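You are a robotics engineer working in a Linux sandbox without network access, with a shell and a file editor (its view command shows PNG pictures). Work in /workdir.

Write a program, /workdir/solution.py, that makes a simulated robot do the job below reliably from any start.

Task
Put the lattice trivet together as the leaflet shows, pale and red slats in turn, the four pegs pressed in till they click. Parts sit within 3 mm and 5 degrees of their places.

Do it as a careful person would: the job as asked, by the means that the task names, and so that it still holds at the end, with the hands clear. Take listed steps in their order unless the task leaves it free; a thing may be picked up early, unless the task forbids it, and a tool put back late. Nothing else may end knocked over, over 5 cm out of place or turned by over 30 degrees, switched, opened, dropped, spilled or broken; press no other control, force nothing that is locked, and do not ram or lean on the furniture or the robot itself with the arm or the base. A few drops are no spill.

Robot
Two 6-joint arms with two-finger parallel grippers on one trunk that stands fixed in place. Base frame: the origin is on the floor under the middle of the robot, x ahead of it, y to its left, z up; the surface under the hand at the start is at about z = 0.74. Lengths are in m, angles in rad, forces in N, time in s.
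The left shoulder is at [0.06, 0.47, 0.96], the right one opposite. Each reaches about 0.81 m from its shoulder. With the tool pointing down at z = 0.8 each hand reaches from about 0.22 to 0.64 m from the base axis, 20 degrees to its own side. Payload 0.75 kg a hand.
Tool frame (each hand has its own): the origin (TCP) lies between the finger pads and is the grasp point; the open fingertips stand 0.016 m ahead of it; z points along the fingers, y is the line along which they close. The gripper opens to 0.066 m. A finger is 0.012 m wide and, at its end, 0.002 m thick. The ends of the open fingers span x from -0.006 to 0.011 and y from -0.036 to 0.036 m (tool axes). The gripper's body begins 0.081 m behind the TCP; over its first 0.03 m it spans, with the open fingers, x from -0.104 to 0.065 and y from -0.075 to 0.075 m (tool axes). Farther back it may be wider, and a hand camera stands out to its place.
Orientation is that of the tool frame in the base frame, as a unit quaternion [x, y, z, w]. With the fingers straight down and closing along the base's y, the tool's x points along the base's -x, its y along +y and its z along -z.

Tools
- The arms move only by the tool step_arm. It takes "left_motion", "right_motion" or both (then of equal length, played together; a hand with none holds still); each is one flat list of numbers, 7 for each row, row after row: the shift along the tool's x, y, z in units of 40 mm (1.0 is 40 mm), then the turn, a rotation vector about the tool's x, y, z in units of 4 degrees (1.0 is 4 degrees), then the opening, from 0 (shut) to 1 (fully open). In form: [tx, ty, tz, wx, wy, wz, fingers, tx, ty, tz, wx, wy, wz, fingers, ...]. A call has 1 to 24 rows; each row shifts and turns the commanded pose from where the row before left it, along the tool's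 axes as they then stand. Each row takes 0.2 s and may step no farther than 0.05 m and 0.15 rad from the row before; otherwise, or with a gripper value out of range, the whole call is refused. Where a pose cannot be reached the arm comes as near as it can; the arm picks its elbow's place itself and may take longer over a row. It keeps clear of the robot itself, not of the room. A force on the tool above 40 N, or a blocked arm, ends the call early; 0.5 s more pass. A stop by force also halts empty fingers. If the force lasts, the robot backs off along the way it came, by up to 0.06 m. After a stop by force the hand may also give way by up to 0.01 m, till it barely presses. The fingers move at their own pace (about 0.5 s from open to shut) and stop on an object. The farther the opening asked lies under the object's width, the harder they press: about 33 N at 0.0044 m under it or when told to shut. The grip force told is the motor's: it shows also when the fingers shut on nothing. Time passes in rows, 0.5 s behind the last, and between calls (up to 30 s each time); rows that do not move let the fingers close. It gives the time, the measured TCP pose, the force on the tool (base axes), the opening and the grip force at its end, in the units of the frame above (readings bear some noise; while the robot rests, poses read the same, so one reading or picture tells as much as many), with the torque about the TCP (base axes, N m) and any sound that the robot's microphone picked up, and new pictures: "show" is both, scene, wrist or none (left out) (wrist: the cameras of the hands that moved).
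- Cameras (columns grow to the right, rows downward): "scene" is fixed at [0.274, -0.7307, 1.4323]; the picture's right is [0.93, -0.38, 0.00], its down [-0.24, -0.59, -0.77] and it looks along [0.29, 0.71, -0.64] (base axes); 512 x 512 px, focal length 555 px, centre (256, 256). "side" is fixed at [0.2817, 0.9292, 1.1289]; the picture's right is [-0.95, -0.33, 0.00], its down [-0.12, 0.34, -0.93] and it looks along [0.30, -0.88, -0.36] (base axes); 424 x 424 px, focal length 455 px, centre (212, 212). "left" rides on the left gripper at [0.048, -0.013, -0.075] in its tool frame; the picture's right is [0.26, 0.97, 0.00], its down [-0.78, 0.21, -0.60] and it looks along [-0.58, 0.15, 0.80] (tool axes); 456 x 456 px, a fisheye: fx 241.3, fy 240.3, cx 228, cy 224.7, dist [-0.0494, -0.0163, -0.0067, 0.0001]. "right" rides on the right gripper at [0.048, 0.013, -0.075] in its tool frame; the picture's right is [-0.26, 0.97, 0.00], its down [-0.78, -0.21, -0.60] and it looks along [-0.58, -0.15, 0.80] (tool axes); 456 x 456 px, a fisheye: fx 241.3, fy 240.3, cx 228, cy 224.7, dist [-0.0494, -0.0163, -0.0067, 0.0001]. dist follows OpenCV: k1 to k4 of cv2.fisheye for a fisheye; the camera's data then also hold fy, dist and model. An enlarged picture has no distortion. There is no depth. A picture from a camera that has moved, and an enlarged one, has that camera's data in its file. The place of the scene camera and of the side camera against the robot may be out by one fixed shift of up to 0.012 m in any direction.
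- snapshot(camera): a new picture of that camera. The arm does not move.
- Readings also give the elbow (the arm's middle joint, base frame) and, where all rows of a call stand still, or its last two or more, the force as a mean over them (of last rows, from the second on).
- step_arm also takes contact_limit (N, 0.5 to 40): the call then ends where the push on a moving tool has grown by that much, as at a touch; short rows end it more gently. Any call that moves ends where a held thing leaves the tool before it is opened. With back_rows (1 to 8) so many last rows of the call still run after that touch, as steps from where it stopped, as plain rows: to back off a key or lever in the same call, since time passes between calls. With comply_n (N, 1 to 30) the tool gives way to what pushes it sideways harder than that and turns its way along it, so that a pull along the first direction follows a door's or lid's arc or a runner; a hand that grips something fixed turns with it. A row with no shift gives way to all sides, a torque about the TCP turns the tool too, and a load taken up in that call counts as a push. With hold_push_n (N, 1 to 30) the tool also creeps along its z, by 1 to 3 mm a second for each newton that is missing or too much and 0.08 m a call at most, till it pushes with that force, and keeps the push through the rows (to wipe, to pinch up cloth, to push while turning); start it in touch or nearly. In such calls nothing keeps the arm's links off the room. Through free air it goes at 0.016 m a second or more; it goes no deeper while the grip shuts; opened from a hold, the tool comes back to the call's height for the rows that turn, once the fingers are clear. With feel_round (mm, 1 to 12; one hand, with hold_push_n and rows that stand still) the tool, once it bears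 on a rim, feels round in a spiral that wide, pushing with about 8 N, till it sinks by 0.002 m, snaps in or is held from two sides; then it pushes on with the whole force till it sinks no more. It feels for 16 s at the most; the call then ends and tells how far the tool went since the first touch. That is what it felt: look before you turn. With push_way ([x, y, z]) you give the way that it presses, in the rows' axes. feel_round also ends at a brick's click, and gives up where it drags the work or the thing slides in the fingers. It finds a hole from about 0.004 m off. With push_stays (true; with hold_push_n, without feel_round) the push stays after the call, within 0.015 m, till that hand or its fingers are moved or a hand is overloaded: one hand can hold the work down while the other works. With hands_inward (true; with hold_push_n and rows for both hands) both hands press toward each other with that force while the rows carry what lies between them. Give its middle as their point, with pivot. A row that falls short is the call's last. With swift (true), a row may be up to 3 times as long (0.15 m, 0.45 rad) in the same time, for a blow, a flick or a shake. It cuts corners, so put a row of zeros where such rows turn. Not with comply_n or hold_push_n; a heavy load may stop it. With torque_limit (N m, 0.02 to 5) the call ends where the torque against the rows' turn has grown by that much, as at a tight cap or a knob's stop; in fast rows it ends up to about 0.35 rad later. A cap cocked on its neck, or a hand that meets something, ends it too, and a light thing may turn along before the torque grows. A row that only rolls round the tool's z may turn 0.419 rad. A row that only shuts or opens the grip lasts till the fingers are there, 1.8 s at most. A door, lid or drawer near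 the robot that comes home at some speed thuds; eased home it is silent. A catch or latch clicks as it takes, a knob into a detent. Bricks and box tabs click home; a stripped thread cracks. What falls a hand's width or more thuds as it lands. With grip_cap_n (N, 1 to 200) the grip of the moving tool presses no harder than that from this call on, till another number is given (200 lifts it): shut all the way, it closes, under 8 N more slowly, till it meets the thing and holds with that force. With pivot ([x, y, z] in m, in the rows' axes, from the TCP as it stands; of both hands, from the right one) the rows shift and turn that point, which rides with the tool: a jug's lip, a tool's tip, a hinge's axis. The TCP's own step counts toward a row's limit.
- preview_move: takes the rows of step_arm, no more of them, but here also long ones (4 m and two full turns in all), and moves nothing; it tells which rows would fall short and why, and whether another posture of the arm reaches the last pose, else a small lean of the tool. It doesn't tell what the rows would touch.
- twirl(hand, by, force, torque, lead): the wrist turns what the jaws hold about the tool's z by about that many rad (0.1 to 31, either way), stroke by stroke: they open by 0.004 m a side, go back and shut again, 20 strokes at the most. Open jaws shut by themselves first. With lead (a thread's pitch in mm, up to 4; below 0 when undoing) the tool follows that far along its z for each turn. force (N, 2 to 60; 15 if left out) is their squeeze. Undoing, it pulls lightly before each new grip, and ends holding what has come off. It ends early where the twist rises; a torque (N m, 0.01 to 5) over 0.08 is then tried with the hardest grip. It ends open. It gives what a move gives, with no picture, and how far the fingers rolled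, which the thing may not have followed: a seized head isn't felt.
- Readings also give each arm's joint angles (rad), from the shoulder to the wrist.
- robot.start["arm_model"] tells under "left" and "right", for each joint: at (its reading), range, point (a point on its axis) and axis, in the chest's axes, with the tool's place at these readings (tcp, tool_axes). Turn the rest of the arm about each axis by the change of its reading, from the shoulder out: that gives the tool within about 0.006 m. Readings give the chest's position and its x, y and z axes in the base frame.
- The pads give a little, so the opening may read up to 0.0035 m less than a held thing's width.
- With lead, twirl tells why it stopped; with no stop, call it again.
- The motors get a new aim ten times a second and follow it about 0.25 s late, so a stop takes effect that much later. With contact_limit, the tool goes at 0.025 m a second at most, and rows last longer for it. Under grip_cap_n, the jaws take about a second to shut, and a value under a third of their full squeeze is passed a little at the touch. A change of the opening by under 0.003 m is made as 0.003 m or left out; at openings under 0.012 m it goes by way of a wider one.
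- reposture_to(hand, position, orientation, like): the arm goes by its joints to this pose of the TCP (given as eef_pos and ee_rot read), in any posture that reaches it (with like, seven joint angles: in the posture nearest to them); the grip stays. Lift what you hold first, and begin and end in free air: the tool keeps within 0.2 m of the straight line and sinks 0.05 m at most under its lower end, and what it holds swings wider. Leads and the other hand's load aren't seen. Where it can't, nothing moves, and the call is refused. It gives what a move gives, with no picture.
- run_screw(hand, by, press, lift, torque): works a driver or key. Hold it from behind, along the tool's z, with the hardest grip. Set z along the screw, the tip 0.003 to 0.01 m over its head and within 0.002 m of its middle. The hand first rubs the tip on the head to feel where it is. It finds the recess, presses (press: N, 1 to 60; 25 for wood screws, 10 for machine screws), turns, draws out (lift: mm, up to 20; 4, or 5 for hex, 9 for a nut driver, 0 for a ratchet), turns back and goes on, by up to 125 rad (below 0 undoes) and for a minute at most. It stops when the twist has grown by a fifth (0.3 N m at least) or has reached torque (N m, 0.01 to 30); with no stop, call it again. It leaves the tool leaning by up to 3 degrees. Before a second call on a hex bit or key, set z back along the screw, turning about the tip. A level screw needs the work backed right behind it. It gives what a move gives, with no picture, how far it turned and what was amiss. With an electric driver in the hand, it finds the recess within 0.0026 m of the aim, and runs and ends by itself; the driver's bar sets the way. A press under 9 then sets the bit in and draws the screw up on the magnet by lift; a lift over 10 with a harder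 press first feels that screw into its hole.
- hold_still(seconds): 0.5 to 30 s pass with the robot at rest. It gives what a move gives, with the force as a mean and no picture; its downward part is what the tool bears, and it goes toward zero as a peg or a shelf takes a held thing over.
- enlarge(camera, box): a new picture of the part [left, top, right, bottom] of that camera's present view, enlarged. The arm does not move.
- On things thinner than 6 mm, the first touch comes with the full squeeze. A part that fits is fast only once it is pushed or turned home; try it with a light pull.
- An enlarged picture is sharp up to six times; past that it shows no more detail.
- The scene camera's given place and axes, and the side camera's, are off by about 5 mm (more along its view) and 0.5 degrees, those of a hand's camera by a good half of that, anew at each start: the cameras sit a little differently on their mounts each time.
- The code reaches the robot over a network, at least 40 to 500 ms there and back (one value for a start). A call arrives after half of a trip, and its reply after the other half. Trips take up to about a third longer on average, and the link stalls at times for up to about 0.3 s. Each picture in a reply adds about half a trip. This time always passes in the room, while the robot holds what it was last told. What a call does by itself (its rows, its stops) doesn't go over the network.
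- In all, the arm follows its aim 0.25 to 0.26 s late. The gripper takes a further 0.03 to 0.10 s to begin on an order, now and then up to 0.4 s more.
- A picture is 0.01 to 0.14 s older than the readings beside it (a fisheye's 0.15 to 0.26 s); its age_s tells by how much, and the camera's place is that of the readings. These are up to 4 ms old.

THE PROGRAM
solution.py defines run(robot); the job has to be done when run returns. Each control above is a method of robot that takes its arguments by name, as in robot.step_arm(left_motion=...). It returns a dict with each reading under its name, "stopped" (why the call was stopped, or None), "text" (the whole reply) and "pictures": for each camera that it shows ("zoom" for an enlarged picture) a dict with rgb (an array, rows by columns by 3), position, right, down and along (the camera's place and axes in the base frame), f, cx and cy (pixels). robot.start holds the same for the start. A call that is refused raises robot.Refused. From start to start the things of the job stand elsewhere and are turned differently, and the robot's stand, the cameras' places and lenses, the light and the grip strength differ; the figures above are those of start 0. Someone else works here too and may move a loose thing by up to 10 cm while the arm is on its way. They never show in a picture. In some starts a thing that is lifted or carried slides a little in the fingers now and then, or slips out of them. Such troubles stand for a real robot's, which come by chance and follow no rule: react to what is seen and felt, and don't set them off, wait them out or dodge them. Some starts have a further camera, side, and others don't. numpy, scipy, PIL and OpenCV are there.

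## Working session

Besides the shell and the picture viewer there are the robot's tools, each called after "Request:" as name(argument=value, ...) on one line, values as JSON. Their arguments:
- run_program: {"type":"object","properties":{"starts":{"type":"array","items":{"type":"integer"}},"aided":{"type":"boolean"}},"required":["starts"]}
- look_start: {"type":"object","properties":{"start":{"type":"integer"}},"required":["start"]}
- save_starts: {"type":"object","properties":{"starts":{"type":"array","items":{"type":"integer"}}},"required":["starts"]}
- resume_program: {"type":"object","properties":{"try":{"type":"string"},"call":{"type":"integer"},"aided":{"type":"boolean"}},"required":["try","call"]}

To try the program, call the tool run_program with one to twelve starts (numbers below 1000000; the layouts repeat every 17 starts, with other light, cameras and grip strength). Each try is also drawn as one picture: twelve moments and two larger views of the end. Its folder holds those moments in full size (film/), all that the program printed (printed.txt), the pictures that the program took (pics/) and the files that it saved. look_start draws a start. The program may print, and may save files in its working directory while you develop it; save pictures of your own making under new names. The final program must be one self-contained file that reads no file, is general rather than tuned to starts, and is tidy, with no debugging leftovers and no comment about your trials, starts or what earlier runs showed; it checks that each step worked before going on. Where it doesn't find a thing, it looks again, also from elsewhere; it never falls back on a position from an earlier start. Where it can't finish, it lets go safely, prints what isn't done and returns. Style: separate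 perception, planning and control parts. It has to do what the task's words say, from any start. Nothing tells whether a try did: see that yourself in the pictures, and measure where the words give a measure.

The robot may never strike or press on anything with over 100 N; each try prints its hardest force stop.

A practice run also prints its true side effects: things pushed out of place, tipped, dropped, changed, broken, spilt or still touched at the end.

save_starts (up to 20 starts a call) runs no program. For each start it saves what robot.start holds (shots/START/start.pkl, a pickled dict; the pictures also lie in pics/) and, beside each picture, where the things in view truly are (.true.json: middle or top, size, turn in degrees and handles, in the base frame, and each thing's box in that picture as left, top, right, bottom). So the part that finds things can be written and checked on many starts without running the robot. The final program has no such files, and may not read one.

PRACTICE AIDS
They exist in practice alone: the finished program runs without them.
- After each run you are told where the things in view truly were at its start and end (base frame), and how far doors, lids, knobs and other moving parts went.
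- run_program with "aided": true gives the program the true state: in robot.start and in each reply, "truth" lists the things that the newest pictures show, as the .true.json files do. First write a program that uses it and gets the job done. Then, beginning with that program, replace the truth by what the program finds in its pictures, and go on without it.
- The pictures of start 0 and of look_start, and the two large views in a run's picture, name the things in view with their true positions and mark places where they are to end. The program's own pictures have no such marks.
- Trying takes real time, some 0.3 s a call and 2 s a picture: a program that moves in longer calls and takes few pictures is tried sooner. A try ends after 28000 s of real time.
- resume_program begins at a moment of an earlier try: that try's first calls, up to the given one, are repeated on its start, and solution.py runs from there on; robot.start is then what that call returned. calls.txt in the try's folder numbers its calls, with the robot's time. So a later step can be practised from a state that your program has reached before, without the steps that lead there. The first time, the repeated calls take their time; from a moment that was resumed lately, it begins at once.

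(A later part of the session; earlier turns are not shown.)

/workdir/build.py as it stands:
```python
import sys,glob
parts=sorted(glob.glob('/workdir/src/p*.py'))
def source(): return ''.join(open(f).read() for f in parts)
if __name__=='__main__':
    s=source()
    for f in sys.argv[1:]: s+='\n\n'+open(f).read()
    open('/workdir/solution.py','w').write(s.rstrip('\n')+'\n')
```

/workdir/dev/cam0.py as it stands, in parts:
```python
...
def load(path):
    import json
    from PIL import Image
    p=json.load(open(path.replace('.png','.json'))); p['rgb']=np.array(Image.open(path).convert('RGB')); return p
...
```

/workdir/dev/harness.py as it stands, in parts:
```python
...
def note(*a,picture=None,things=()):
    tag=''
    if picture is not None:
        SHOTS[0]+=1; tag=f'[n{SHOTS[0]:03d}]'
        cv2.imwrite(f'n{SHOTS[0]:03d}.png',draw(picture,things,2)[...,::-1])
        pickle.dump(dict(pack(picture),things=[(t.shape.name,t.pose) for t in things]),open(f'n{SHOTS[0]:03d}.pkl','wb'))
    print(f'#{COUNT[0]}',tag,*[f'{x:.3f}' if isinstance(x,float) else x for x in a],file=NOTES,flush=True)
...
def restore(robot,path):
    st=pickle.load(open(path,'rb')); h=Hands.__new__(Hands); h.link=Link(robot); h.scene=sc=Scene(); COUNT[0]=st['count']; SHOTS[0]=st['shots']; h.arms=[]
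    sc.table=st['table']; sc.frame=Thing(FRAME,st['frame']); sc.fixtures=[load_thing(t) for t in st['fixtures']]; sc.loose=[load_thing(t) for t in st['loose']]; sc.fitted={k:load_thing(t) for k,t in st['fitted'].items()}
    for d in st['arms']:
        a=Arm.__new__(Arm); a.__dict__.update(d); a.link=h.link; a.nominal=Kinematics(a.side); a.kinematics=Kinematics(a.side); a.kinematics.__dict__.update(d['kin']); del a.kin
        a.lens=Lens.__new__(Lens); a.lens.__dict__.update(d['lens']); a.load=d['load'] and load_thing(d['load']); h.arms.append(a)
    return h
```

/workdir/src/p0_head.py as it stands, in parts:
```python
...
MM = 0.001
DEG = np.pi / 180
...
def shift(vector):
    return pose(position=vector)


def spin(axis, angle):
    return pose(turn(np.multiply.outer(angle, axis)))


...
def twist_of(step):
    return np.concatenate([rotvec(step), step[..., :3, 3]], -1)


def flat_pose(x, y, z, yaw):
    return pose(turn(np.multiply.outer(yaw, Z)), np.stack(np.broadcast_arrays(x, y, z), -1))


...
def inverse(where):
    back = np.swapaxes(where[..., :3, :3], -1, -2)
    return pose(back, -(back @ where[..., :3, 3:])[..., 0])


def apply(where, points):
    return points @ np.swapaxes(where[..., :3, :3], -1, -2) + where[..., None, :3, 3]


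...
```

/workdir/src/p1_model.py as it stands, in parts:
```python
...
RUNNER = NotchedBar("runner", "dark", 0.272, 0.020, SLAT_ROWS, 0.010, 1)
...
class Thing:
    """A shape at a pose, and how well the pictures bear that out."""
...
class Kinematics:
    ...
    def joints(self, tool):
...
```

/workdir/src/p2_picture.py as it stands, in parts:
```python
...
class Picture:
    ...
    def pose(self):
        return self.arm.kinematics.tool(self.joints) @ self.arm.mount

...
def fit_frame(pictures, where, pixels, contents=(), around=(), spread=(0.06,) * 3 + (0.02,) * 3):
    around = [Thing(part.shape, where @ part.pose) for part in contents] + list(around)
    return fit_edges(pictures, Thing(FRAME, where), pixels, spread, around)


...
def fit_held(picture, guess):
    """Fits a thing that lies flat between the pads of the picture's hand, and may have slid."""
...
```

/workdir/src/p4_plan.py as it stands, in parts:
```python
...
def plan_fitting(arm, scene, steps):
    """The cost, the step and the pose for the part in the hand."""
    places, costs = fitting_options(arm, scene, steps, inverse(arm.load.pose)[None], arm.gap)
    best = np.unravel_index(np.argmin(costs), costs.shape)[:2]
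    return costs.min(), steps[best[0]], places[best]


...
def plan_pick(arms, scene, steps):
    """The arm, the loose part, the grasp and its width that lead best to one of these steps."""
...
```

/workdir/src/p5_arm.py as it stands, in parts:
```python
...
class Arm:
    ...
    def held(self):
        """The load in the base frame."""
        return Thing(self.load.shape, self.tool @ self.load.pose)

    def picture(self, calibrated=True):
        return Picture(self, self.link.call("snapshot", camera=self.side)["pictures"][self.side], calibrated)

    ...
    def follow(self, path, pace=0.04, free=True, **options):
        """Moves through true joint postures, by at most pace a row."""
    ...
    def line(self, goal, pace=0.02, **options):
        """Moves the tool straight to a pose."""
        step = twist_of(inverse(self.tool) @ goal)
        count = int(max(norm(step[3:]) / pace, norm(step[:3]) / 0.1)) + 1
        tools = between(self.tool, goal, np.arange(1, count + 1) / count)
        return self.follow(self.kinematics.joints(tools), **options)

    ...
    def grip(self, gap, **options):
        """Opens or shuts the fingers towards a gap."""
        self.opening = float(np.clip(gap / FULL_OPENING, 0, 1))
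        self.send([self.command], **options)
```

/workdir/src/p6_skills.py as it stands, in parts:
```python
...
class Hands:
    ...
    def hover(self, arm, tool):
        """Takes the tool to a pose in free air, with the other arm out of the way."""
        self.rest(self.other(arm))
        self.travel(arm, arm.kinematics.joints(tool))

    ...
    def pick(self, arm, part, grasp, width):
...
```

```bash
cd /workdir; cat > dev/r3.py <<'E'
W=[(2.5,0,29),(2.5,0,25),(2.5,1.5,23.5),(2.5,-1.5,21.5),(2.5,0,20),(-3,0,18),(-3,0,15),(-3,1.5,13.5),(-3,-1.5,11.5),(-1,0,10)]
def run(robot):
    h=restore(robot,'/workdir/runs/012_start1/cp_72.pkl'); steps=[1]; sc=h.scene; rng=np.random.default_rng(1)
    arm,part,grasp,width=plan_pick(h.arms,h.scene,steps); h.pick(arm,part,grasp,width)
    c,step,place=plan_fitting(arm,sc,steps); local=inverse(sc.frame.pose)@place; shape=RUNNER; first=arm.load.pose
    def ends(p,seat):
        f=fit_held(p,Thing(RUNNER,seat)); return f,apply(inverse(seat)@f.pose,np.array([[-.136,0,0],[.136,0,0]]))[:,2]*1000
    for trial in range(16):
        err=flat_pose(*rng.uniform(-.5,.5,2)*MM,0,rng.uniform(-.003,.003))
        goal=shift(.04*Z)@sc.frame.pose@local@inverse(first)
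        if trial==0: h.hover(arm,goal)
        else: arm.line(goal)
        p=arm.picture(); arm.load.pose=inverse(arm.tool)@fit_held(p,arm.held).pose; drift=twist_of(inverse(first)@arm.load.pose)*1000
        sc.frame.pose=fit_frame([p],sc.frame.pose,6,(),[arm.held],(0.004, 0.004, 0.05, 0.01, 0.01, 0.002)).pose
        seat=sc.frame.pose@local; e=-np.sign((inverse(seat)@shift(arm.kinematics.shoulder))[0,3])
        def tool(w,pitch=2.2): return seat@err@shift(np.array(w[:3])*[e,1,1]*MM)@spin(Y,-e*pitch*DEG)@inverse(arm.load.pose)
        arm.line(tool(W[0])); e0=twist_of(inverse(tool(W[0])@arm.load.pose)@arm.held.pose)*1000
        arm.follow(arm.kinematics.joints(np.array([tool(w) for w in W[1:]])),pace=.002,free=False)
        x1=(inverse(seat)@arm.held.pose)[:3,3]*1000
        arm.line(tool((0,0,1)),pace=.004,contact_limit=8,free=False)
        p=arm.picture(); f=fit_held(p,arm.held); e1=apply(inverse(seat)@f.pose,np.array([[-.136,0,0],[.136,0,0]]))[:,2]*1000
        arm.grip(.016); here=arm.tool
        arm.follow(arm.kinematics.joints(np.array([here@shift(y*Y*MM) for y in (4,-4,0)])),pace=.002,free=False)
        p=arm.picture(); f,e2=ends(p,seat)
        f2=fit_frame([p],sc.frame.pose,6,(),[f],(0.004, 0.004, 0.05, 0.01, 0.01, 0.002))
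        note(e,'drift',drift[[1,3,5]],'e0',e0[2:],x1,'grip',e1,'fork',e2,round(arm.gap*1000),'OK' if e2.max()<4 else 'FAIL','frame',twist_of(inverse(sc.frame.pose)@f2.pose)[2:5]*1000,picture=p,things=[f])
        arm.line(f.pose@inverse(first)); arm.grip(0); arm.load.pose=first; arm.line(shift(.03*Z)@arm.tool)
E
python3 build.py dev/harness.py dev/truth.py dev/setup.py dev/r3.py
```

```text
(no output)
```

Request:
resume_program(try="012_start1", call=72)

```text
start 1: the program ran to its end; ended at 699 s after 254 calls; force stops 0; side effects: triv runner2 is still touched; picture: runs/016_start1/film.png
truly, at the start (base frame, m): trivet frame middle [0.539, -0.002, 0.752], turned 15.0 degrees; long dark runner middle [0.535, 0.201, 0.76], turned 0.0 degrees; long dark runner middle [0.535, 0.245, 0.76], turned 0.0 degrees; long dark runner middle [0.535, 0.289, 0.76], turned 0.0 degrees; pale slat middle [0.4, -0.278, 0.763], turned -95.0 degrees; red slat middle [0.537, -0.29, 0.763], turned -95.0 degrees; pale slat middle [0.446, -0.282, 0.763], turned -95.0 degrees; red slat middle [0.583, -0.295, 0.763], turned -95.0 degrees; pale slat middle [0.486, -0.351, 0.763], turned -80.0 degrees; end bar middle [0.55, 0.339, 0.756], turned -90.0 degrees; end bar middle [0.655, -0.323, 0.756], turned -30.0 degrees; brass peg middle [0.414, 0.38, 0.757], turned -107.0 degrees; brass peg middle [0.52, 0.395, 0.77], turned 90.0 degrees; brass peg middle [0.555, 0.448, 0.747], turned 121.0 degrees; brass peg middle [0.697, 0.379, 0.757], turned -141.0 degrees; slat board middle [0.534, -0.29, 0.745], turned -95.0 degrees
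truly, at the end (base frame, m): trivet frame middle [0.368, 0.021, 0.752], turned -44.0 degrees; long dark runner middle [0.535, 0.201, 0.76], turned 0.0 degrees; long dark runner middle [0.535, 0.245, 0.76], turned 0.0 degrees; long dark runner middle [0.369, 0.02, 0.785], turned -44.0 degrees; pale slat middle [0.4, -0.278, 0.763], turned -95.0 degrees; red slat middle [0.537, -0.29, 0.763], turned -95.0 degrees; pale slat middle [0.446, -0.282, 0.763], turned -95.0 degrees; red slat middle [0.583, -0.295, 0.763], turned -95.0 degrees; pale slat middle [0.486, -0.351, 0.763], turned -80.0 degrees; end bar middle [0.55, 0.339, 0.756], turned -90.0 degrees; end bar middle [0.655, -0.323, 0.756], turned -30.0 degrees; brass peg middle [0.414, 0.38, 0.757], turned -107.0 degrees; brass peg middle [0.52, 0.395, 0.77], turned 90.0 degrees; brass peg middle [0.555, 0.448, 0.747], turned 121.0 degrees; brass peg middle [0.697, 0.379, 0.757], turned -141.0 degrees; runner board middle [0.55, 0.297, 0.759], turned -90.0 degrees
```

```bash
cd /workdir; cat runs/016*/notes.txt | grep -v reply | tr -s ' '
```

```text
#76 [n003] pick runner 0.895 0.714 [ 7.7 5.5 -13.2 4.1 -1.9 0.6]
#79 close_on [ 2.4 -2.2 5. -0.5 0.3 0.2] None
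#80 gap 0.011
#82 [n004] load 0.857 0.547 [ 16.1 -14. 0.1 -0.9 -0.1 0.3] 0.011
#94 [n005] 1.000 drift [-5.3 -0.2 -0. ] e0 [-2.2 2.6 1. 1. ] [-1.2 0.3 9.3] grip [-0.1 10.7] fork [-0.7 0.4] 16 OK frame [-0.8 -0.4 0.1]
#110 [n006] 1.000 drift [-177.5 2.4 2.2] e0 [-3.8 3.4 0.5 9.6] [ 4.3 -0.5 19.4] grip [-8.2 26.1] fork [0.4 0.2] 16 OK frame [ 0.6 -0.4 0.2]
#124 [n007] 1.000 drift [-370.3 -0.3 -3.1] e0 [-4.2 -2.6 1.8 7.8] [ 2.8 1.4 14.6] grip [-1.4 6.8] fork [-0.4 0.3] 16 OK frame [ 3. 0.8 -0. ]
#140 [n008] 1.000 drift [-168.8 -2.4 -6.8] e0 [2.4 0.5 0.1 3.4] [-0.9 0.9 10.7] grip [-0.4 20.6] fork [-0.5 20.2] 16 FAIL frame [-0.1 -1.7 0.4]
#156 [n009] 1.000 drift [ 9.4 -2.2 -3.5] e0 [ 2.6 1. -0.1 0.5] [ 0.8 0.4 15.7] grip [-0.9 21. ] fork [-1. 0.7] 16 OK frame [ 1.6 -0.3 0.4]
#171 [n010] 1.000 drift [ 5. -0.8 -2.7] e0 [ 0.5 -1.2 -0.3 -1.8] [ 0.5 -0.8 12.6] grip [-1.8 21.8] fork [-3.3 22.3] 16 FAIL frame [-2. -2.6 0.1]
#187 [n011] 1.000 drift [13.8 0.6 2.8] e0 [ 1.2 -1.7 0.2 -2.3] [-1.4 -0.3 8.8] grip [0. 5.2] fork [-0.4 0.6] 16 OK frame [ 0.9 -0.5 0.1]
#202 [n012] 1.000 drift [-0.4 -2. -1.8] e0 [ 1.8 0.3 1.2 -2.4] [-1. -0.3 10.3] grip [0.3 8.6] fork [-0.6 0.7] 16 OK frame [ 0.6 -1.2 0.3]
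#218 [n013] 1.000 drift [-4.8 -1.9 0.3] e0 [-4.5 3.7 -0.6 -0.6] [-0.4 -0.2 10.7] grip [-0.4 14.9] fork [-1. 0.5] 16 OK frame [ 0. 1.8 -0.4]
#233 [n014] 1.000 drift [16.6 -0.9 -2.9] e0 [-1.3 -1.3 -1.2 -1.7] [-2.2 -0.1 10.5] grip [-0.1 12. ] fork [-0.4 0.5] 16 OK frame [ 3. -1. -0.2]
#248 [n015] 1.000 drift [-8.4 0.8 0.6] e0 [ 2.5 -0.7 0.7 -0.1] [-1.7 -0.2 9.7] grip [-0.1 1.4] fork [-0.6 0.5] 16 OK frame [-0.7 -0.7 -0.1]
#263 [n016] 1.000 drift [-7.2 0.2 0.3] e0 [ 5.4 -0.4 0.3 -0.4] [-0.3 -0.5 10.7] grip [ 0.8 12.8] fork [-0.6 0.8] 16 OK frame [ 0.7 2.2 -0.3]
#278 [n017] 1.000 drift [ 6.9 0.3 -0.9] e0 [-0.7 0.4 0.1 0.4] [-2.3 -0. 9.6] grip [-0. 8.5] fork [-0.7 0.7] 16 OK frame [ 2.5 -1.7 0.5]
#293 [n018] 1.000 drift [ 0.8 -0.4 1.5] e0 [-0.1 0.9 -0. 0.2] [-3.2 -0.2 6.3] grip [-0.1 2.9] fork [-0.4 0.7] 16 OK frame [ 1.9 -2.3 0.1]
#308 [n019] 1.000 drift [-3.5 -0.4 1. ] e0 [ 0.8 0.2 0.9 -0.7] [0.1 0. 9.5] grip [ 0.2 13.9] fork [-0.9 0.3] 16 OK frame [ 0.1 -0. -0.1]
#323 [n020] 1.000 drift [0. 0.7 2.4] e0 [-1.5 2.9 -2. 5. ] [-0.9 -0.5 8. ] grip [-0.3 7.5] fork [-0.4 0.6] 16 OK frame [ 3.2 -0.1 -0.2]
```

```bash
cd /workdir; ls; wc -l src/*.py dev/*.py; cat src/p0_head.py src/p1_model.py
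```

```text
build.py
dev
lay.py
pics
runs
shots
solution.py
src
start0
   127 src/p0_head.py
   330 src/p1_model.py
   307 src/p2_picture.py
    69 src/p3_calib.py
   363 src/p4_plan.py
   138 src/p5_arm.py
   114 src/p6_skills.py
    12 dev/a1.py
    19 dev/a10.py
    10 dev/a2.py
    14 dev/a3.py
    26 dev/a4.py
    47 dev/a5.py
    30 dev/a6.py
     4 dev/a7.py
    51 dev/a8.py
    27 dev/a9.py
     9 dev/b1.py
    28 dev/b2.py
    17 dev/b3.py
    13 dev/b4.py
    26 dev/b5.py
     7 dev/c1.py
    13 dev/c2.py
     5 dev/c3.py
    20 dev/c4.py
    33 dev/c5.py
    33 dev/c6.py
    30 dev/c7.py
    12 dev/c8.py
    42 dev/c9.py
    31 dev/cam0.py
    81 dev/fit0.py
    39 dev/harness.py
    25 dev/kin.py
    22 dev/kin0.py
     8 dev/lay2.py
    80 dev/lib.py
     8 dev/mont.py
    56 dev/r1.py
    50 dev/r2.py
    27 dev/r3.py
    33 dev/setup.py
    10 dev/t1.py
    12 dev/t2.py
    13 dev/t3.py
    25 dev/t4.py
    11 dev/t5.py
    13 dev/t6.py
    22 dev/truth.py
     3 dev/v1.py
    37 dev/x0.py
  2582 total
"""Puts the lattice trivet together with two arms and their hand cameras.

The file has five parts: models (geometry, shapes, kinematics), perception,
planning, control, and the job that ties them together.
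"""
import functools
import itertools

import cv2
import numpy as np
from scipy.optimize import least_squares
from scipy.spatial.transform import Rotation

MM = 0.001
DEG = np.pi / 180
X, Y, Z = np.eye(3)


class Trouble(Exception):
    """A step did not work out."""


# =============================================================================
# Models: geometry
# =============================================================================

def turn(vector):
    """Rotation matrices of rotation vectors."""
    vector = np.array(vector, float)
    return Rotation.from_rotvec(vector.reshape(-1, 3)).as_matrix().reshape(vector.shape + (3,))


def rotvec(rotation):
    """Rotation vectors of rotation matrices or poses."""
    matrix = np.array(rotation[..., :3, :3])
    return Rotation.from_matrix(matrix.reshape(-1, 3, 3)).as_rotvec().reshape(matrix.shape[:-1])


def pose(rotation=np.eye(3), position=(0, 0, 0)):
    """Homogeneous matrices from rotations and positions."""
    rotation, position = np.asarray(rotation), np.asarray(position)
    out = np.zeros(np.broadcast_shapes(rotation.shape[:-2], position.shape[:-1]) + (4, 4))
    out[..., :3, :3], out[..., :3, 3], out[..., 3, 3] = rotation, position, 1
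    return out


def shift(vector):
    return pose(position=vector)


def spin(axis, angle):
    return pose(turn(np.multiply.outer(angle, axis)))


def nudge(twist):
    """The pose of a six-vector: a rotation vector, then a shift."""
    return pose(turn(twist[..., :3]), twist[..., 3:])


def twist_of(step):
    return np.concatenate([rotvec(step), step[..., :3, 3]], -1)


def flat_pose(x, y, z, yaw):
    return pose(turn(np.multiply.outer(yaw, Z)), np.stack(np.broadcast_arrays(x, y, z), -1))


def yaw_of(where):
    return np.arctan2(where[..., 1, 0], where[..., 0, 0])


def inverse(where):
    back = np.swapaxes(where[..., :3, :3], -1, -2)
    return pose(back, -(back @ where[..., :3, 3:])[..., 0])


def apply(where, points):
    return points @ np.swapaxes(where[..., :3, :3], -1, -2) + where[..., None, :3, 3]


def between(start, end, share):
    """Poses on the straight way from one pose to another."""
    share = np.asarray(share)[..., None]
    rotation = start[:3, :3] @ turn(share * rotvec(inverse(start) @ end))
    return pose(rotation, start[:3, 3] + share * (end[:3, 3] - start[:3, 3]))


def norm(vectors):
    return np.linalg.norm(vectors, axis=-1)


def unit(vectors):
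    return vectors / np.maximum(norm(vectors), 1e-12)[..., None]


def wrap(angle, period=2 * np.pi):
    return (angle + period / 2) % period - period / 2


def combinations(*values):
    """Every combination of the given values, as one array for each of them."""
    return [grid.ravel() for grid in np.meshgrid(*values, indexing="ij")]


def box_points(box, spacing):
    """Points spread over the faces of a box, given by two opposite corners."""
    low, high = np.asarray(box, float)
    axes = [np.linspace(a, b, int(np.ceil((b - a) / spacing)) + 1) for a, b in zip(low, high)]
    points = np.stack(combinations(*axes), 1)
    return points[((points == low) | (points == high)).any(1)]


def box_distance(points, box):
    """Distance of points from a box, negative inside."""
    excess = np.maximum(box[0] - points, points - box[1])
    return norm(np.maximum(excess, 0)) + np.minimum(excess.max(-1), 0)


def first_hit(eye, points, boxes):
    """Where the rays from eye through points first meet boxes; 1 is at the point."""
    ray = points - eye
    ray = np.where(np.abs(ray) < 1e-9, 1e-9, ray)[:, None]
    a, b = (boxes[:, 0] - eye) / ray, (boxes[:, 1] - eye) / ray
    near, far = np.minimum(a, b).max(-1), np.maximum(a, b).min(-1)
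    return np.where((near < far) & (far > 0), near, np.inf).min(1)


# =============================================================================
# Models: the parts of the trivet
# =============================================================================

TABLE = 0.74
BOARD_THICKNESS = 0.010
FRAME_HEIGHT = 0.025
POCKET_DEPTH = 0.020
RUNNER_ROWS = np.array([-45, 0, 45]) * MM
SLAT_ROWS = np.array([-86, -43, 0, 43, 86]) * MM
HOLE_X, HOLE_Y = 0.130, 0.068
NOTCH_WIDTH = 0.013
CHAMFER = 0.0015


def line_edge(start, end, face, other_face, convex=True):
    """Samples of an edge: point, tangent, its faces' normals, convexity, length."""
    start, end = np.asarray(start, float), np.asarray(end, float)
    length = norm(end - start)
    count = max(3, int(length / 0.005))
    points = start + np.outer((np.arange(count) + 0.8) / (count + 0.6), end - start)
    rest = np.r_[unit(end - start), face, other_face, convex, length / count]
    return np.c_[points, np.tile(rest, (count, 1))]


def round_edge(centre, radius, face, outward=1):
    """Samples of a cylinder's rim, or with outward -1 of a hole's."""
    angles = np.arange(16) * np.pi / 8
    spokes = np.c_[np.cos(angles), np.sin(angles), 0 * angles]
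    return np.c_[centre + radius * spokes, np.cross(Z, spokes), np.tile(face, (16, 1)),
                 outward * spokes, np.ones(16), np.full(16, radius * np.pi / 8)]


def prism_edges(outline, axis, depth, pocket=False):
    """Edges of a prism that reaches from its anticlockwise outline against axis."""
    ahead = np.roll(outline, -1, 0)
    normals = unit(np.cross(ahead - outline, axis)) * (-1 if pocket else 1)
    drop, edges = -depth * axis, []
    for i, (a, b) in enumerate(zip(outline, ahead)):
        if norm(b - a) > 2 * CHAMFER:
            edges.append(line_edge(a, b, axis, normals[i]))
            edges.append(line_edge(a + drop, b + drop, axis if pocket else -axis, normals[i], not pocket))
        edges.append(line_edge(a, a + drop, normals[i - 1], normals[i], normals[i - 1] @ (b - a) < 0))
    return edges


def rectangle(half_x, half_y, z):
    return np.array([[-half_x, -half_y, z], [half_x, -half_y, z], [half_x, half_y, z], [-half_x, half_y, z]])


class Shape:
    """A part's solid as boxes and its edges as samples, z up as in the finished trivet."""

    def __init__(self, name, material, boxes, edges=(np.zeros((0, 14)),)):
        self.name, self.material = name, material
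        self.boxes = np.sort(np.array(boxes, float), axis=1)
        self.bounds = np.array([self.boxes[:, 0].min(0), self.boxes[:, 1].max(0)])
        self.size = self.bounds[1] - self.bounds[0]
        self.edges = np.vstack(edges)
        self.symmetries = spin(Z, np.array([0, np.pi]))

    def points(self):
        return np.vstack([box_points(box, 0.013) for box in self.boxes])

    def edges_from(self, eye):
        """The edge samples for an eye at this place in the shape's frame."""
        return self.edges

    def covers(self, eye, points):
        """Whether the rays from eye through points meet the shape's material."""
        return np.isfinite(first_hit(eye, points, self.boxes))


class NotchedBar(Shape):
    """A runner (notches up, way 1) or a slat (notches down, way -1)."""

    def __init__(self, name, material, length, height, rows, depth, way):
        half, top, side, c = length / 2, height / 2, 0.006, CHAMFER
        ends = np.r_[half, np.add.outer(rows[::-1], [NOTCH_WIDTH / 2, -NOTCH_WIDTH / 2]).ravel(), -half]
        profile = [(-half, -top), (half, -top)]
        boxes = [[[-half, -side, -top * way], [half, side, (top - depth) * way]]]
        for a, b in ends.reshape(-1, 2):
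            profile += [(a, top - depth)] * bool(a < half)
            profile += [(a, top - c), (a - c, top), (b + c, top), (b, top - c)]
            profile += [(b, top - depth)] * bool(b > -half)
            boxes.append([[a, -side, -top * way], [b, side, top * way]])
        outline = np.array([(x, -side * way, z * way) for x, z in profile])
        super().__init__(name, material, boxes, prism_edges(outline, -Y * way, 2 * side))
        self.teeth = ends.reshape(-1, 2).mean(1)


class EndBar(Shape):
    def __init__(self):
        edges = prism_edges(rectangle(0.085, 0.014, 0.006), Z, 0.012)
        for x, way in itertools.product((-HOLE_Y, HOLE_Y), (-1, 1)):
            edges.append(round_edge([x, 0, 0.006 * way], 0.0047, Z * way, 0))
        super().__init__("end bar", "dark", [[[-0.085, -0.014, -0.006], [0.085, 0.014, 0.006]]], edges)
        self.symmetries = np.vstack([self.symmetries, self.symmetries @ spin(X, np.pi)])
        self.teeth = np.linspace(-0.072, 0.072, 7)


class Peg(Shape):
    """A peg with its origin in the middle of its head and its shaft along -z."""

    CYLINDERS = ((0.009, -0.006, 0.006), (0.004, -0.031, -0.006))

    def __init__(self):
        boxes = [[[-r, -r, low], [r, r, high]] for r, low, high in self.CYLINDERS]
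        edges = [round_edge([0, 0, 0.006], 0.0087, Z), round_edge([0, 0, -0.006], 0.009, -Z),
                 round_edge([0, 0, -0.031], 0.0028, -Z)]
        super().__init__("peg", "brass", boxes, edges)
        self.boxes = self.boxes * [0.8, 0.8, 1]
        self.points = self.edges[:, :3]
        self.symmetries = spin(Z, np.arange(24) * 15 * DEG)

    def edges_from(self, eye):
        edges, towards = [self.edges], unit(eye * [1, 1, 0])
        for (radius, low, high), way in itertools.product(self.CYLINDERS, (-1, 1)):
            side = radius * way * np.cross(Z, towards)
            for a, b in ((low + MM, (low + high) / 2), ((low + high) / 2, high - MM)):
                edges.append(line_edge(side + a * Z, side + b * Z, towards, -towards))
        return np.vstack(edges)

    def covers(self, eye, points):
        ray, hit = points - eye, np.zeros(len(points), bool)
        nearest = -(ray[:, :2] @ eye[:2]) / np.maximum((ray[:, :2] ** 2).sum(1), 1e-12)
        for radius, low, high in self.CYLINDERS:
            ends = (np.array([[low], [high]]) - eye[2]) / np.where(ray[:, 2] == 0, 1e-9, ray[:, 2])
            share = np.clip(nearest, ends.min(0), ends.max(0))
            hit |= norm(eye[:2] + share[:, None] * ray[:, :2]) < radius
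        return hit


class Frame(Shape):
    """The frame with its origin in the middle of its top; its material is the grey floor."""

    OUTER, INNER, SLOT_END, SLOT_HALF = (0.145, 0.085), (0.115, 0.075), 0.1367, 0.0066

    def __init__(self):
        (ox, oy), (ix, iy), end, low = self.OUTER, self.INNER, self.SLOT_END, -FRAME_HEIGHT
        steps = np.r_[-iy, np.add.outer(RUNNER_ROWS, [-self.SLOT_HALF, self.SLOT_HALF]).ravel(), iy]
        side = [(end if i % 2 else ix, y, 0) for i in range(7) for y in steps[i:i + 2]]
        pocket = np.vstack([side, np.multiply(side, [-1, -1, 0])])
        edges = prism_edges(rectangle(ox, oy, 0), Z, FRAME_HEIGHT) + prism_edges(pocket, Z, POCKET_DEPTH, True)
        edges = [edge[edge[:, 2] > low + MM] for edge in edges]
        boxes = [[[-ox, -oy, low], [ox, oy, -POCKET_DEPTH]]]
        for way in (-1, 1):
            boxes += [[[-ox, way * iy, low], [ox, way * oy, 0]], [[way * end, -oy, low], [way * ox, oy, 0]]]
            boxes += [[[way * ix, a, low], [way * ox, b, 0]] for a, b in steps.reshape(-1, 2)]
            edges += [round_edge([way * HOLE_X, y, 0], 0.0044, Z, 0) for y in (-HOLE_Y, HOLE_Y)]
        super().__init__("frame", "grey", boxes, edges)

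    def covers(self, eye, points):
        floor = first_hit(eye, points, self.boxes[:1])
        return floor < first_hit(eye, points, self.boxes[1:] + np.array([[-1e-5], [1e-5]]))


FRAME = Frame()
RUNNER = NotchedBar("runner", "dark", 0.272, 0.020, SLAT_ROWS, 0.010, 1)
PALE_SLAT = NotchedBar("pale slat", "pale", 0.146, 0.026, RUNNER_ROWS, 0.007, -1)
RED_SLAT = NotchedBar("red slat", "red", 0.146, 0.026, RUNNER_ROWS, 0.007, -1)
END_BAR = EndBar()
PEG = Peg()

# The leaflet's steps in order: a shape and its place in the frame's frame.
STEPS = (
    [(RUNNER, flat_pose(0, y, -0.010, 0)) for y in RUNNER_ROWS]
    + [(PALE_SLAT, flat_pose(x, 0, -0.004, np.pi / 2)) for x in SLAT_ROWS[::2]]
    + [(RED_SLAT, flat_pose(x, 0, -0.004, np.pi / 2)) for x in SLAT_ROWS[1::2]]
    + [(END_BAR, flat_pose(x, 0, 0.006, np.pi / 2)) for x in (-HOLE_X, HOLE_X)]
    + [(PEG, flat_pose(x, y, 0.018, 0)) for x in (-HOLE_X, HOLE_X) for y in (-HOLE_Y, HOLE_Y)]
)


class Thing:
    """A shape at a pose, and how well the pictures bear that out."""

    evidence = seen = 0.0

    def __init__(self, shape, where, score=1.0):
        self.shape, self.pose, self.score = shape, where, score

    @property
    def position(self):
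        return self.pose[:3, 3]

    @property
    def points(self):
        return apply(self.pose, self.shape.points)

    @property
    def extent(self):
        """Opposite corners of the level box around it."""
        corners = apply(self.pose, np.stack(combinations(*self.shape.bounds.T), 1))
        return np.array([corners.min(0), corners.max(0)])


def block(name, where, size):
    """A plain box that stands on the plane of where."""
    x, y, z = size
    shape = Shape(name, "wood", [[[-x / 2, -y / 2, 0], [x / 2, y / 2, z]]], prism_edges(rectangle(x / 2, y / 2, z), Z, z))
    return Thing(shape, where)


class Scene:
    """What is known of the table; the fitted parts are kept by step, in the frame's frame."""

    def __init__(self):
        self.table = self.frame = None
        self.fixtures, self.loose, self.fitted = [], [], {}

    def things(self, without=None, fitted=True):
        things = self.fixtures + self.loose + [self.frame] * bool(self.frame)
        things += [Thing(part.shape, self.frame.pose @ part.pose) for part in self.fitted.values() if fitted]
        return [thing for thing in things if thing is not without]


# =============================================================================
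# Models: the arms
# =============================================================================

UPPER_ARM = np.array([0.05955, 0, 0.3])
FOREARM = 0.3
HAND = 0.1997
JOINT_LOW = np.array([-1.6, -1.6, 0.15, -2.2, 0.12, -2.85])
JOINT_HIGH = np.array([1.6, 1.18, 2.9, 2.2, 2.1, 2.85])
FULL_OPENING = 0.066
FINGERTIP = np.array([0.0025, 0, 0.016])
FINGERTIP_HALF_WIDTH = 0.005

# Cross sections of a finger: z, least and greatest x, inner and outer y from its pad.
FINGER = np.array([[16, -2.4, 7.4, 0, 2.6], [-20, -16, 14, 3, 18.5], [-32, -22, 16, 4.5, 22],
                   [-40, -26, 25, 5, 24], [-48, -28, 27, 5.5, 25], [-75, -21, 20, 6.5, 25]]) * MM


def finger_corners(gap, heights):
    """Corners of both fingers' cross sections, by finger, height and corner."""
    z, low, high, inner, outer = [np.interp(-heights, -FINGER[:, 0], column) for column in FINGER.T]
    corners = np.array([[x, gap / 2 + y, z] for x in (low, high) for y in (inner, outer)]).transpose(2, 0, 1)
    return np.array([corners, corners * [1, -1, 1]])


class Hand(Shape):
    """The gripper at a gap, in the tool frame, with the room that its points should keep."""

    BODY = np.array([[[-22, -75, -100], [22, 75, -70]], [[-35, -30, -200], [35, 30, -90]],
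                     [[38, -24, -86], [61, 24, -66]], [[-108, -23, -136], [-66, 23, -95]]]) * MM

    def __init__(self, gap):
        corners = finger_corners(gap, np.array([16, 12, 8, 3, -3, -11, -20, -32, -42, -55, -70]) * MM)
        slices = np.concatenate([corners[:, :-1], corners[:, 1:]], 2).reshape(-1, 8, 3)
        super().__init__("hand", "dark", np.vstack([np.stack([slices.min(1), slices.max(1)], 1), self.BODY]))
        middles = (corners[:, :, :2] + corners[:, :, 2:]) / 2
        self.points = np.vstack([corners.reshape(-1, 3), middles.reshape(-1, 3)]
                                + [box_points(box, 0.03) for box in self.BODY])
        self.margins = 0.04 * norm(self.points * [1, 0.5, 1] - FINGERTIP)


class Fingertips(Shape):
    """The outlines of both fingertips at a gap, about the place of the camera that sees them."""

    RIDGES = np.array([[[7.4, 2.6, 16], [12.4, 14.1, -10]], [[7.4, -0.3, 16], [-2.3, -0.3, 16]],
                       [[-2.3, -0.3, 16], [-11.5, 2.1, -10]]]) * MM

    def __init__(self, gap, camera):
        ridges = [(ridge + Y * gap / 2) * [1, way, 1] - camera for way in (1, -1) for ridge in self.RIDGES]
        edges = [line_edge(*np.linspace(a, b, 3)[i:i + 2], X, -X) for a, b in ridges for i in (0, 1)]
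        super().__init__("fingertips", "dark", [[[0, 0, -1], [MM, MM, -0.9]]], edges)
        self.corners = [np.vstack(ridges[:3]), np.vstack(ridges[3:])]

    def covers(self, eye, points):
        def flat(places):
            return np.float32((places - eye)[:, :2] / (places - eye)[:, 2:])
        hulls = [cv2.convexHull(flat(corners)) for corners in self.corners]
        return np.array([any(cv2.pointPolygonTest(hull, spot.tolist(), False) > 0 for hull in hulls)
                         for spot in flat(points)])


class Kinematics:
    """Joint readings and tool poses of one arm, with corrections of its joints, base and hand."""

    def __init__(self, side, corrections=np.zeros(18)):
        self.sign = -1 if side == "left" else 1
        self.shoulder = np.array([0.06, -0.47 * self.sign, 0.96])
        self.offsets = corrections[:6]
        self.base = shift(self.shoulder) @ nudge(corrections[6:12])
        self.hand = shift(HAND * Z) @ nudge(corrections[12:])

    def links(self, joints):
        """Poses of the elbow, the wrist and the tool."""
        q = np.moveaxis(joints + self.offsets, -1, 0)
        elbow = self.base @ spin(Z, self.sign * q[0]) @ spin(Y, q[1]) @ shift(UPPER_ARM)
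        wrist = elbow @ spin(Y, q[2]) @ shift(FOREARM * Z)
        return elbow, wrist, wrist @ spin(Z, self.sign * q[3]) @ spin(Y, q[4]) @ spin(Z, self.sign * q[5]) @ self.hand

    def tool(self, joints):
        return self.links(joints)[2]

    def joints(self, tool):
        wrist = inverse(self.base) @ tool @ inverse(self.hand)
        x, y, z = np.moveaxis(wrist[..., :3, 3], -1, 0)
        upper, skew = norm(UPPER_ARM), np.arctan2(UPPER_ARM[0], UPPER_ARM[2])
        bend = np.arccos(np.clip((x * x + y * y + z * z - upper ** 2 - FOREARM ** 2) / (2 * upper * FOREARM), -1, 1))
        waist = np.arctan2(y, x)
        shoulder = (np.arctan2(np.hypot(x, y), z) - skew
                    - np.arctan2(FOREARM * np.sin(bend), upper + FOREARM * np.cos(bend)))
        rest = inverse(spin(Z, waist) @ spin(Y, shoulder + bend + skew)) @ wrist
        return np.stack([self.sign * waist, shoulder, bend + skew,
                         self.sign * np.arctan2(rest[..., 1, 2], rest[..., 0, 2]),
                         np.arccos(np.clip(rest[..., 2, 2], -1, 1)),
                         self.sign * np.arctan2(rest[..., 2, 1], -rest[..., 2, 0])], -1) - self.offsets

    def stretch(self, tool):
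        """Distance from the shoulder to the wrist."""
        return norm((tool @ inverse(self.hand))[..., :3, 3] - self.base[:3, 3])

    def reaches(self, tool, limit):
        """Whether tool poses lie within this stretch and the joints' ranges."""
        near = self.stretch(tool) < limit
        joints = self.joints(tool[near])
        near[near] = ((joints > JOINT_LOW) & (joints < JOINT_HIGH)).all(-1)
        return near

    def shoulder_load(self, joints):
        """Torque of the arm's weight at the shoulder."""
        elbow, wrist, tool = [norm(link[..., :2, 3] - self.shoulder[:2]) for link in self.links(joints)]
        return 8.8 * elbow + 7.0 * wrist + 3.8 * tool
```

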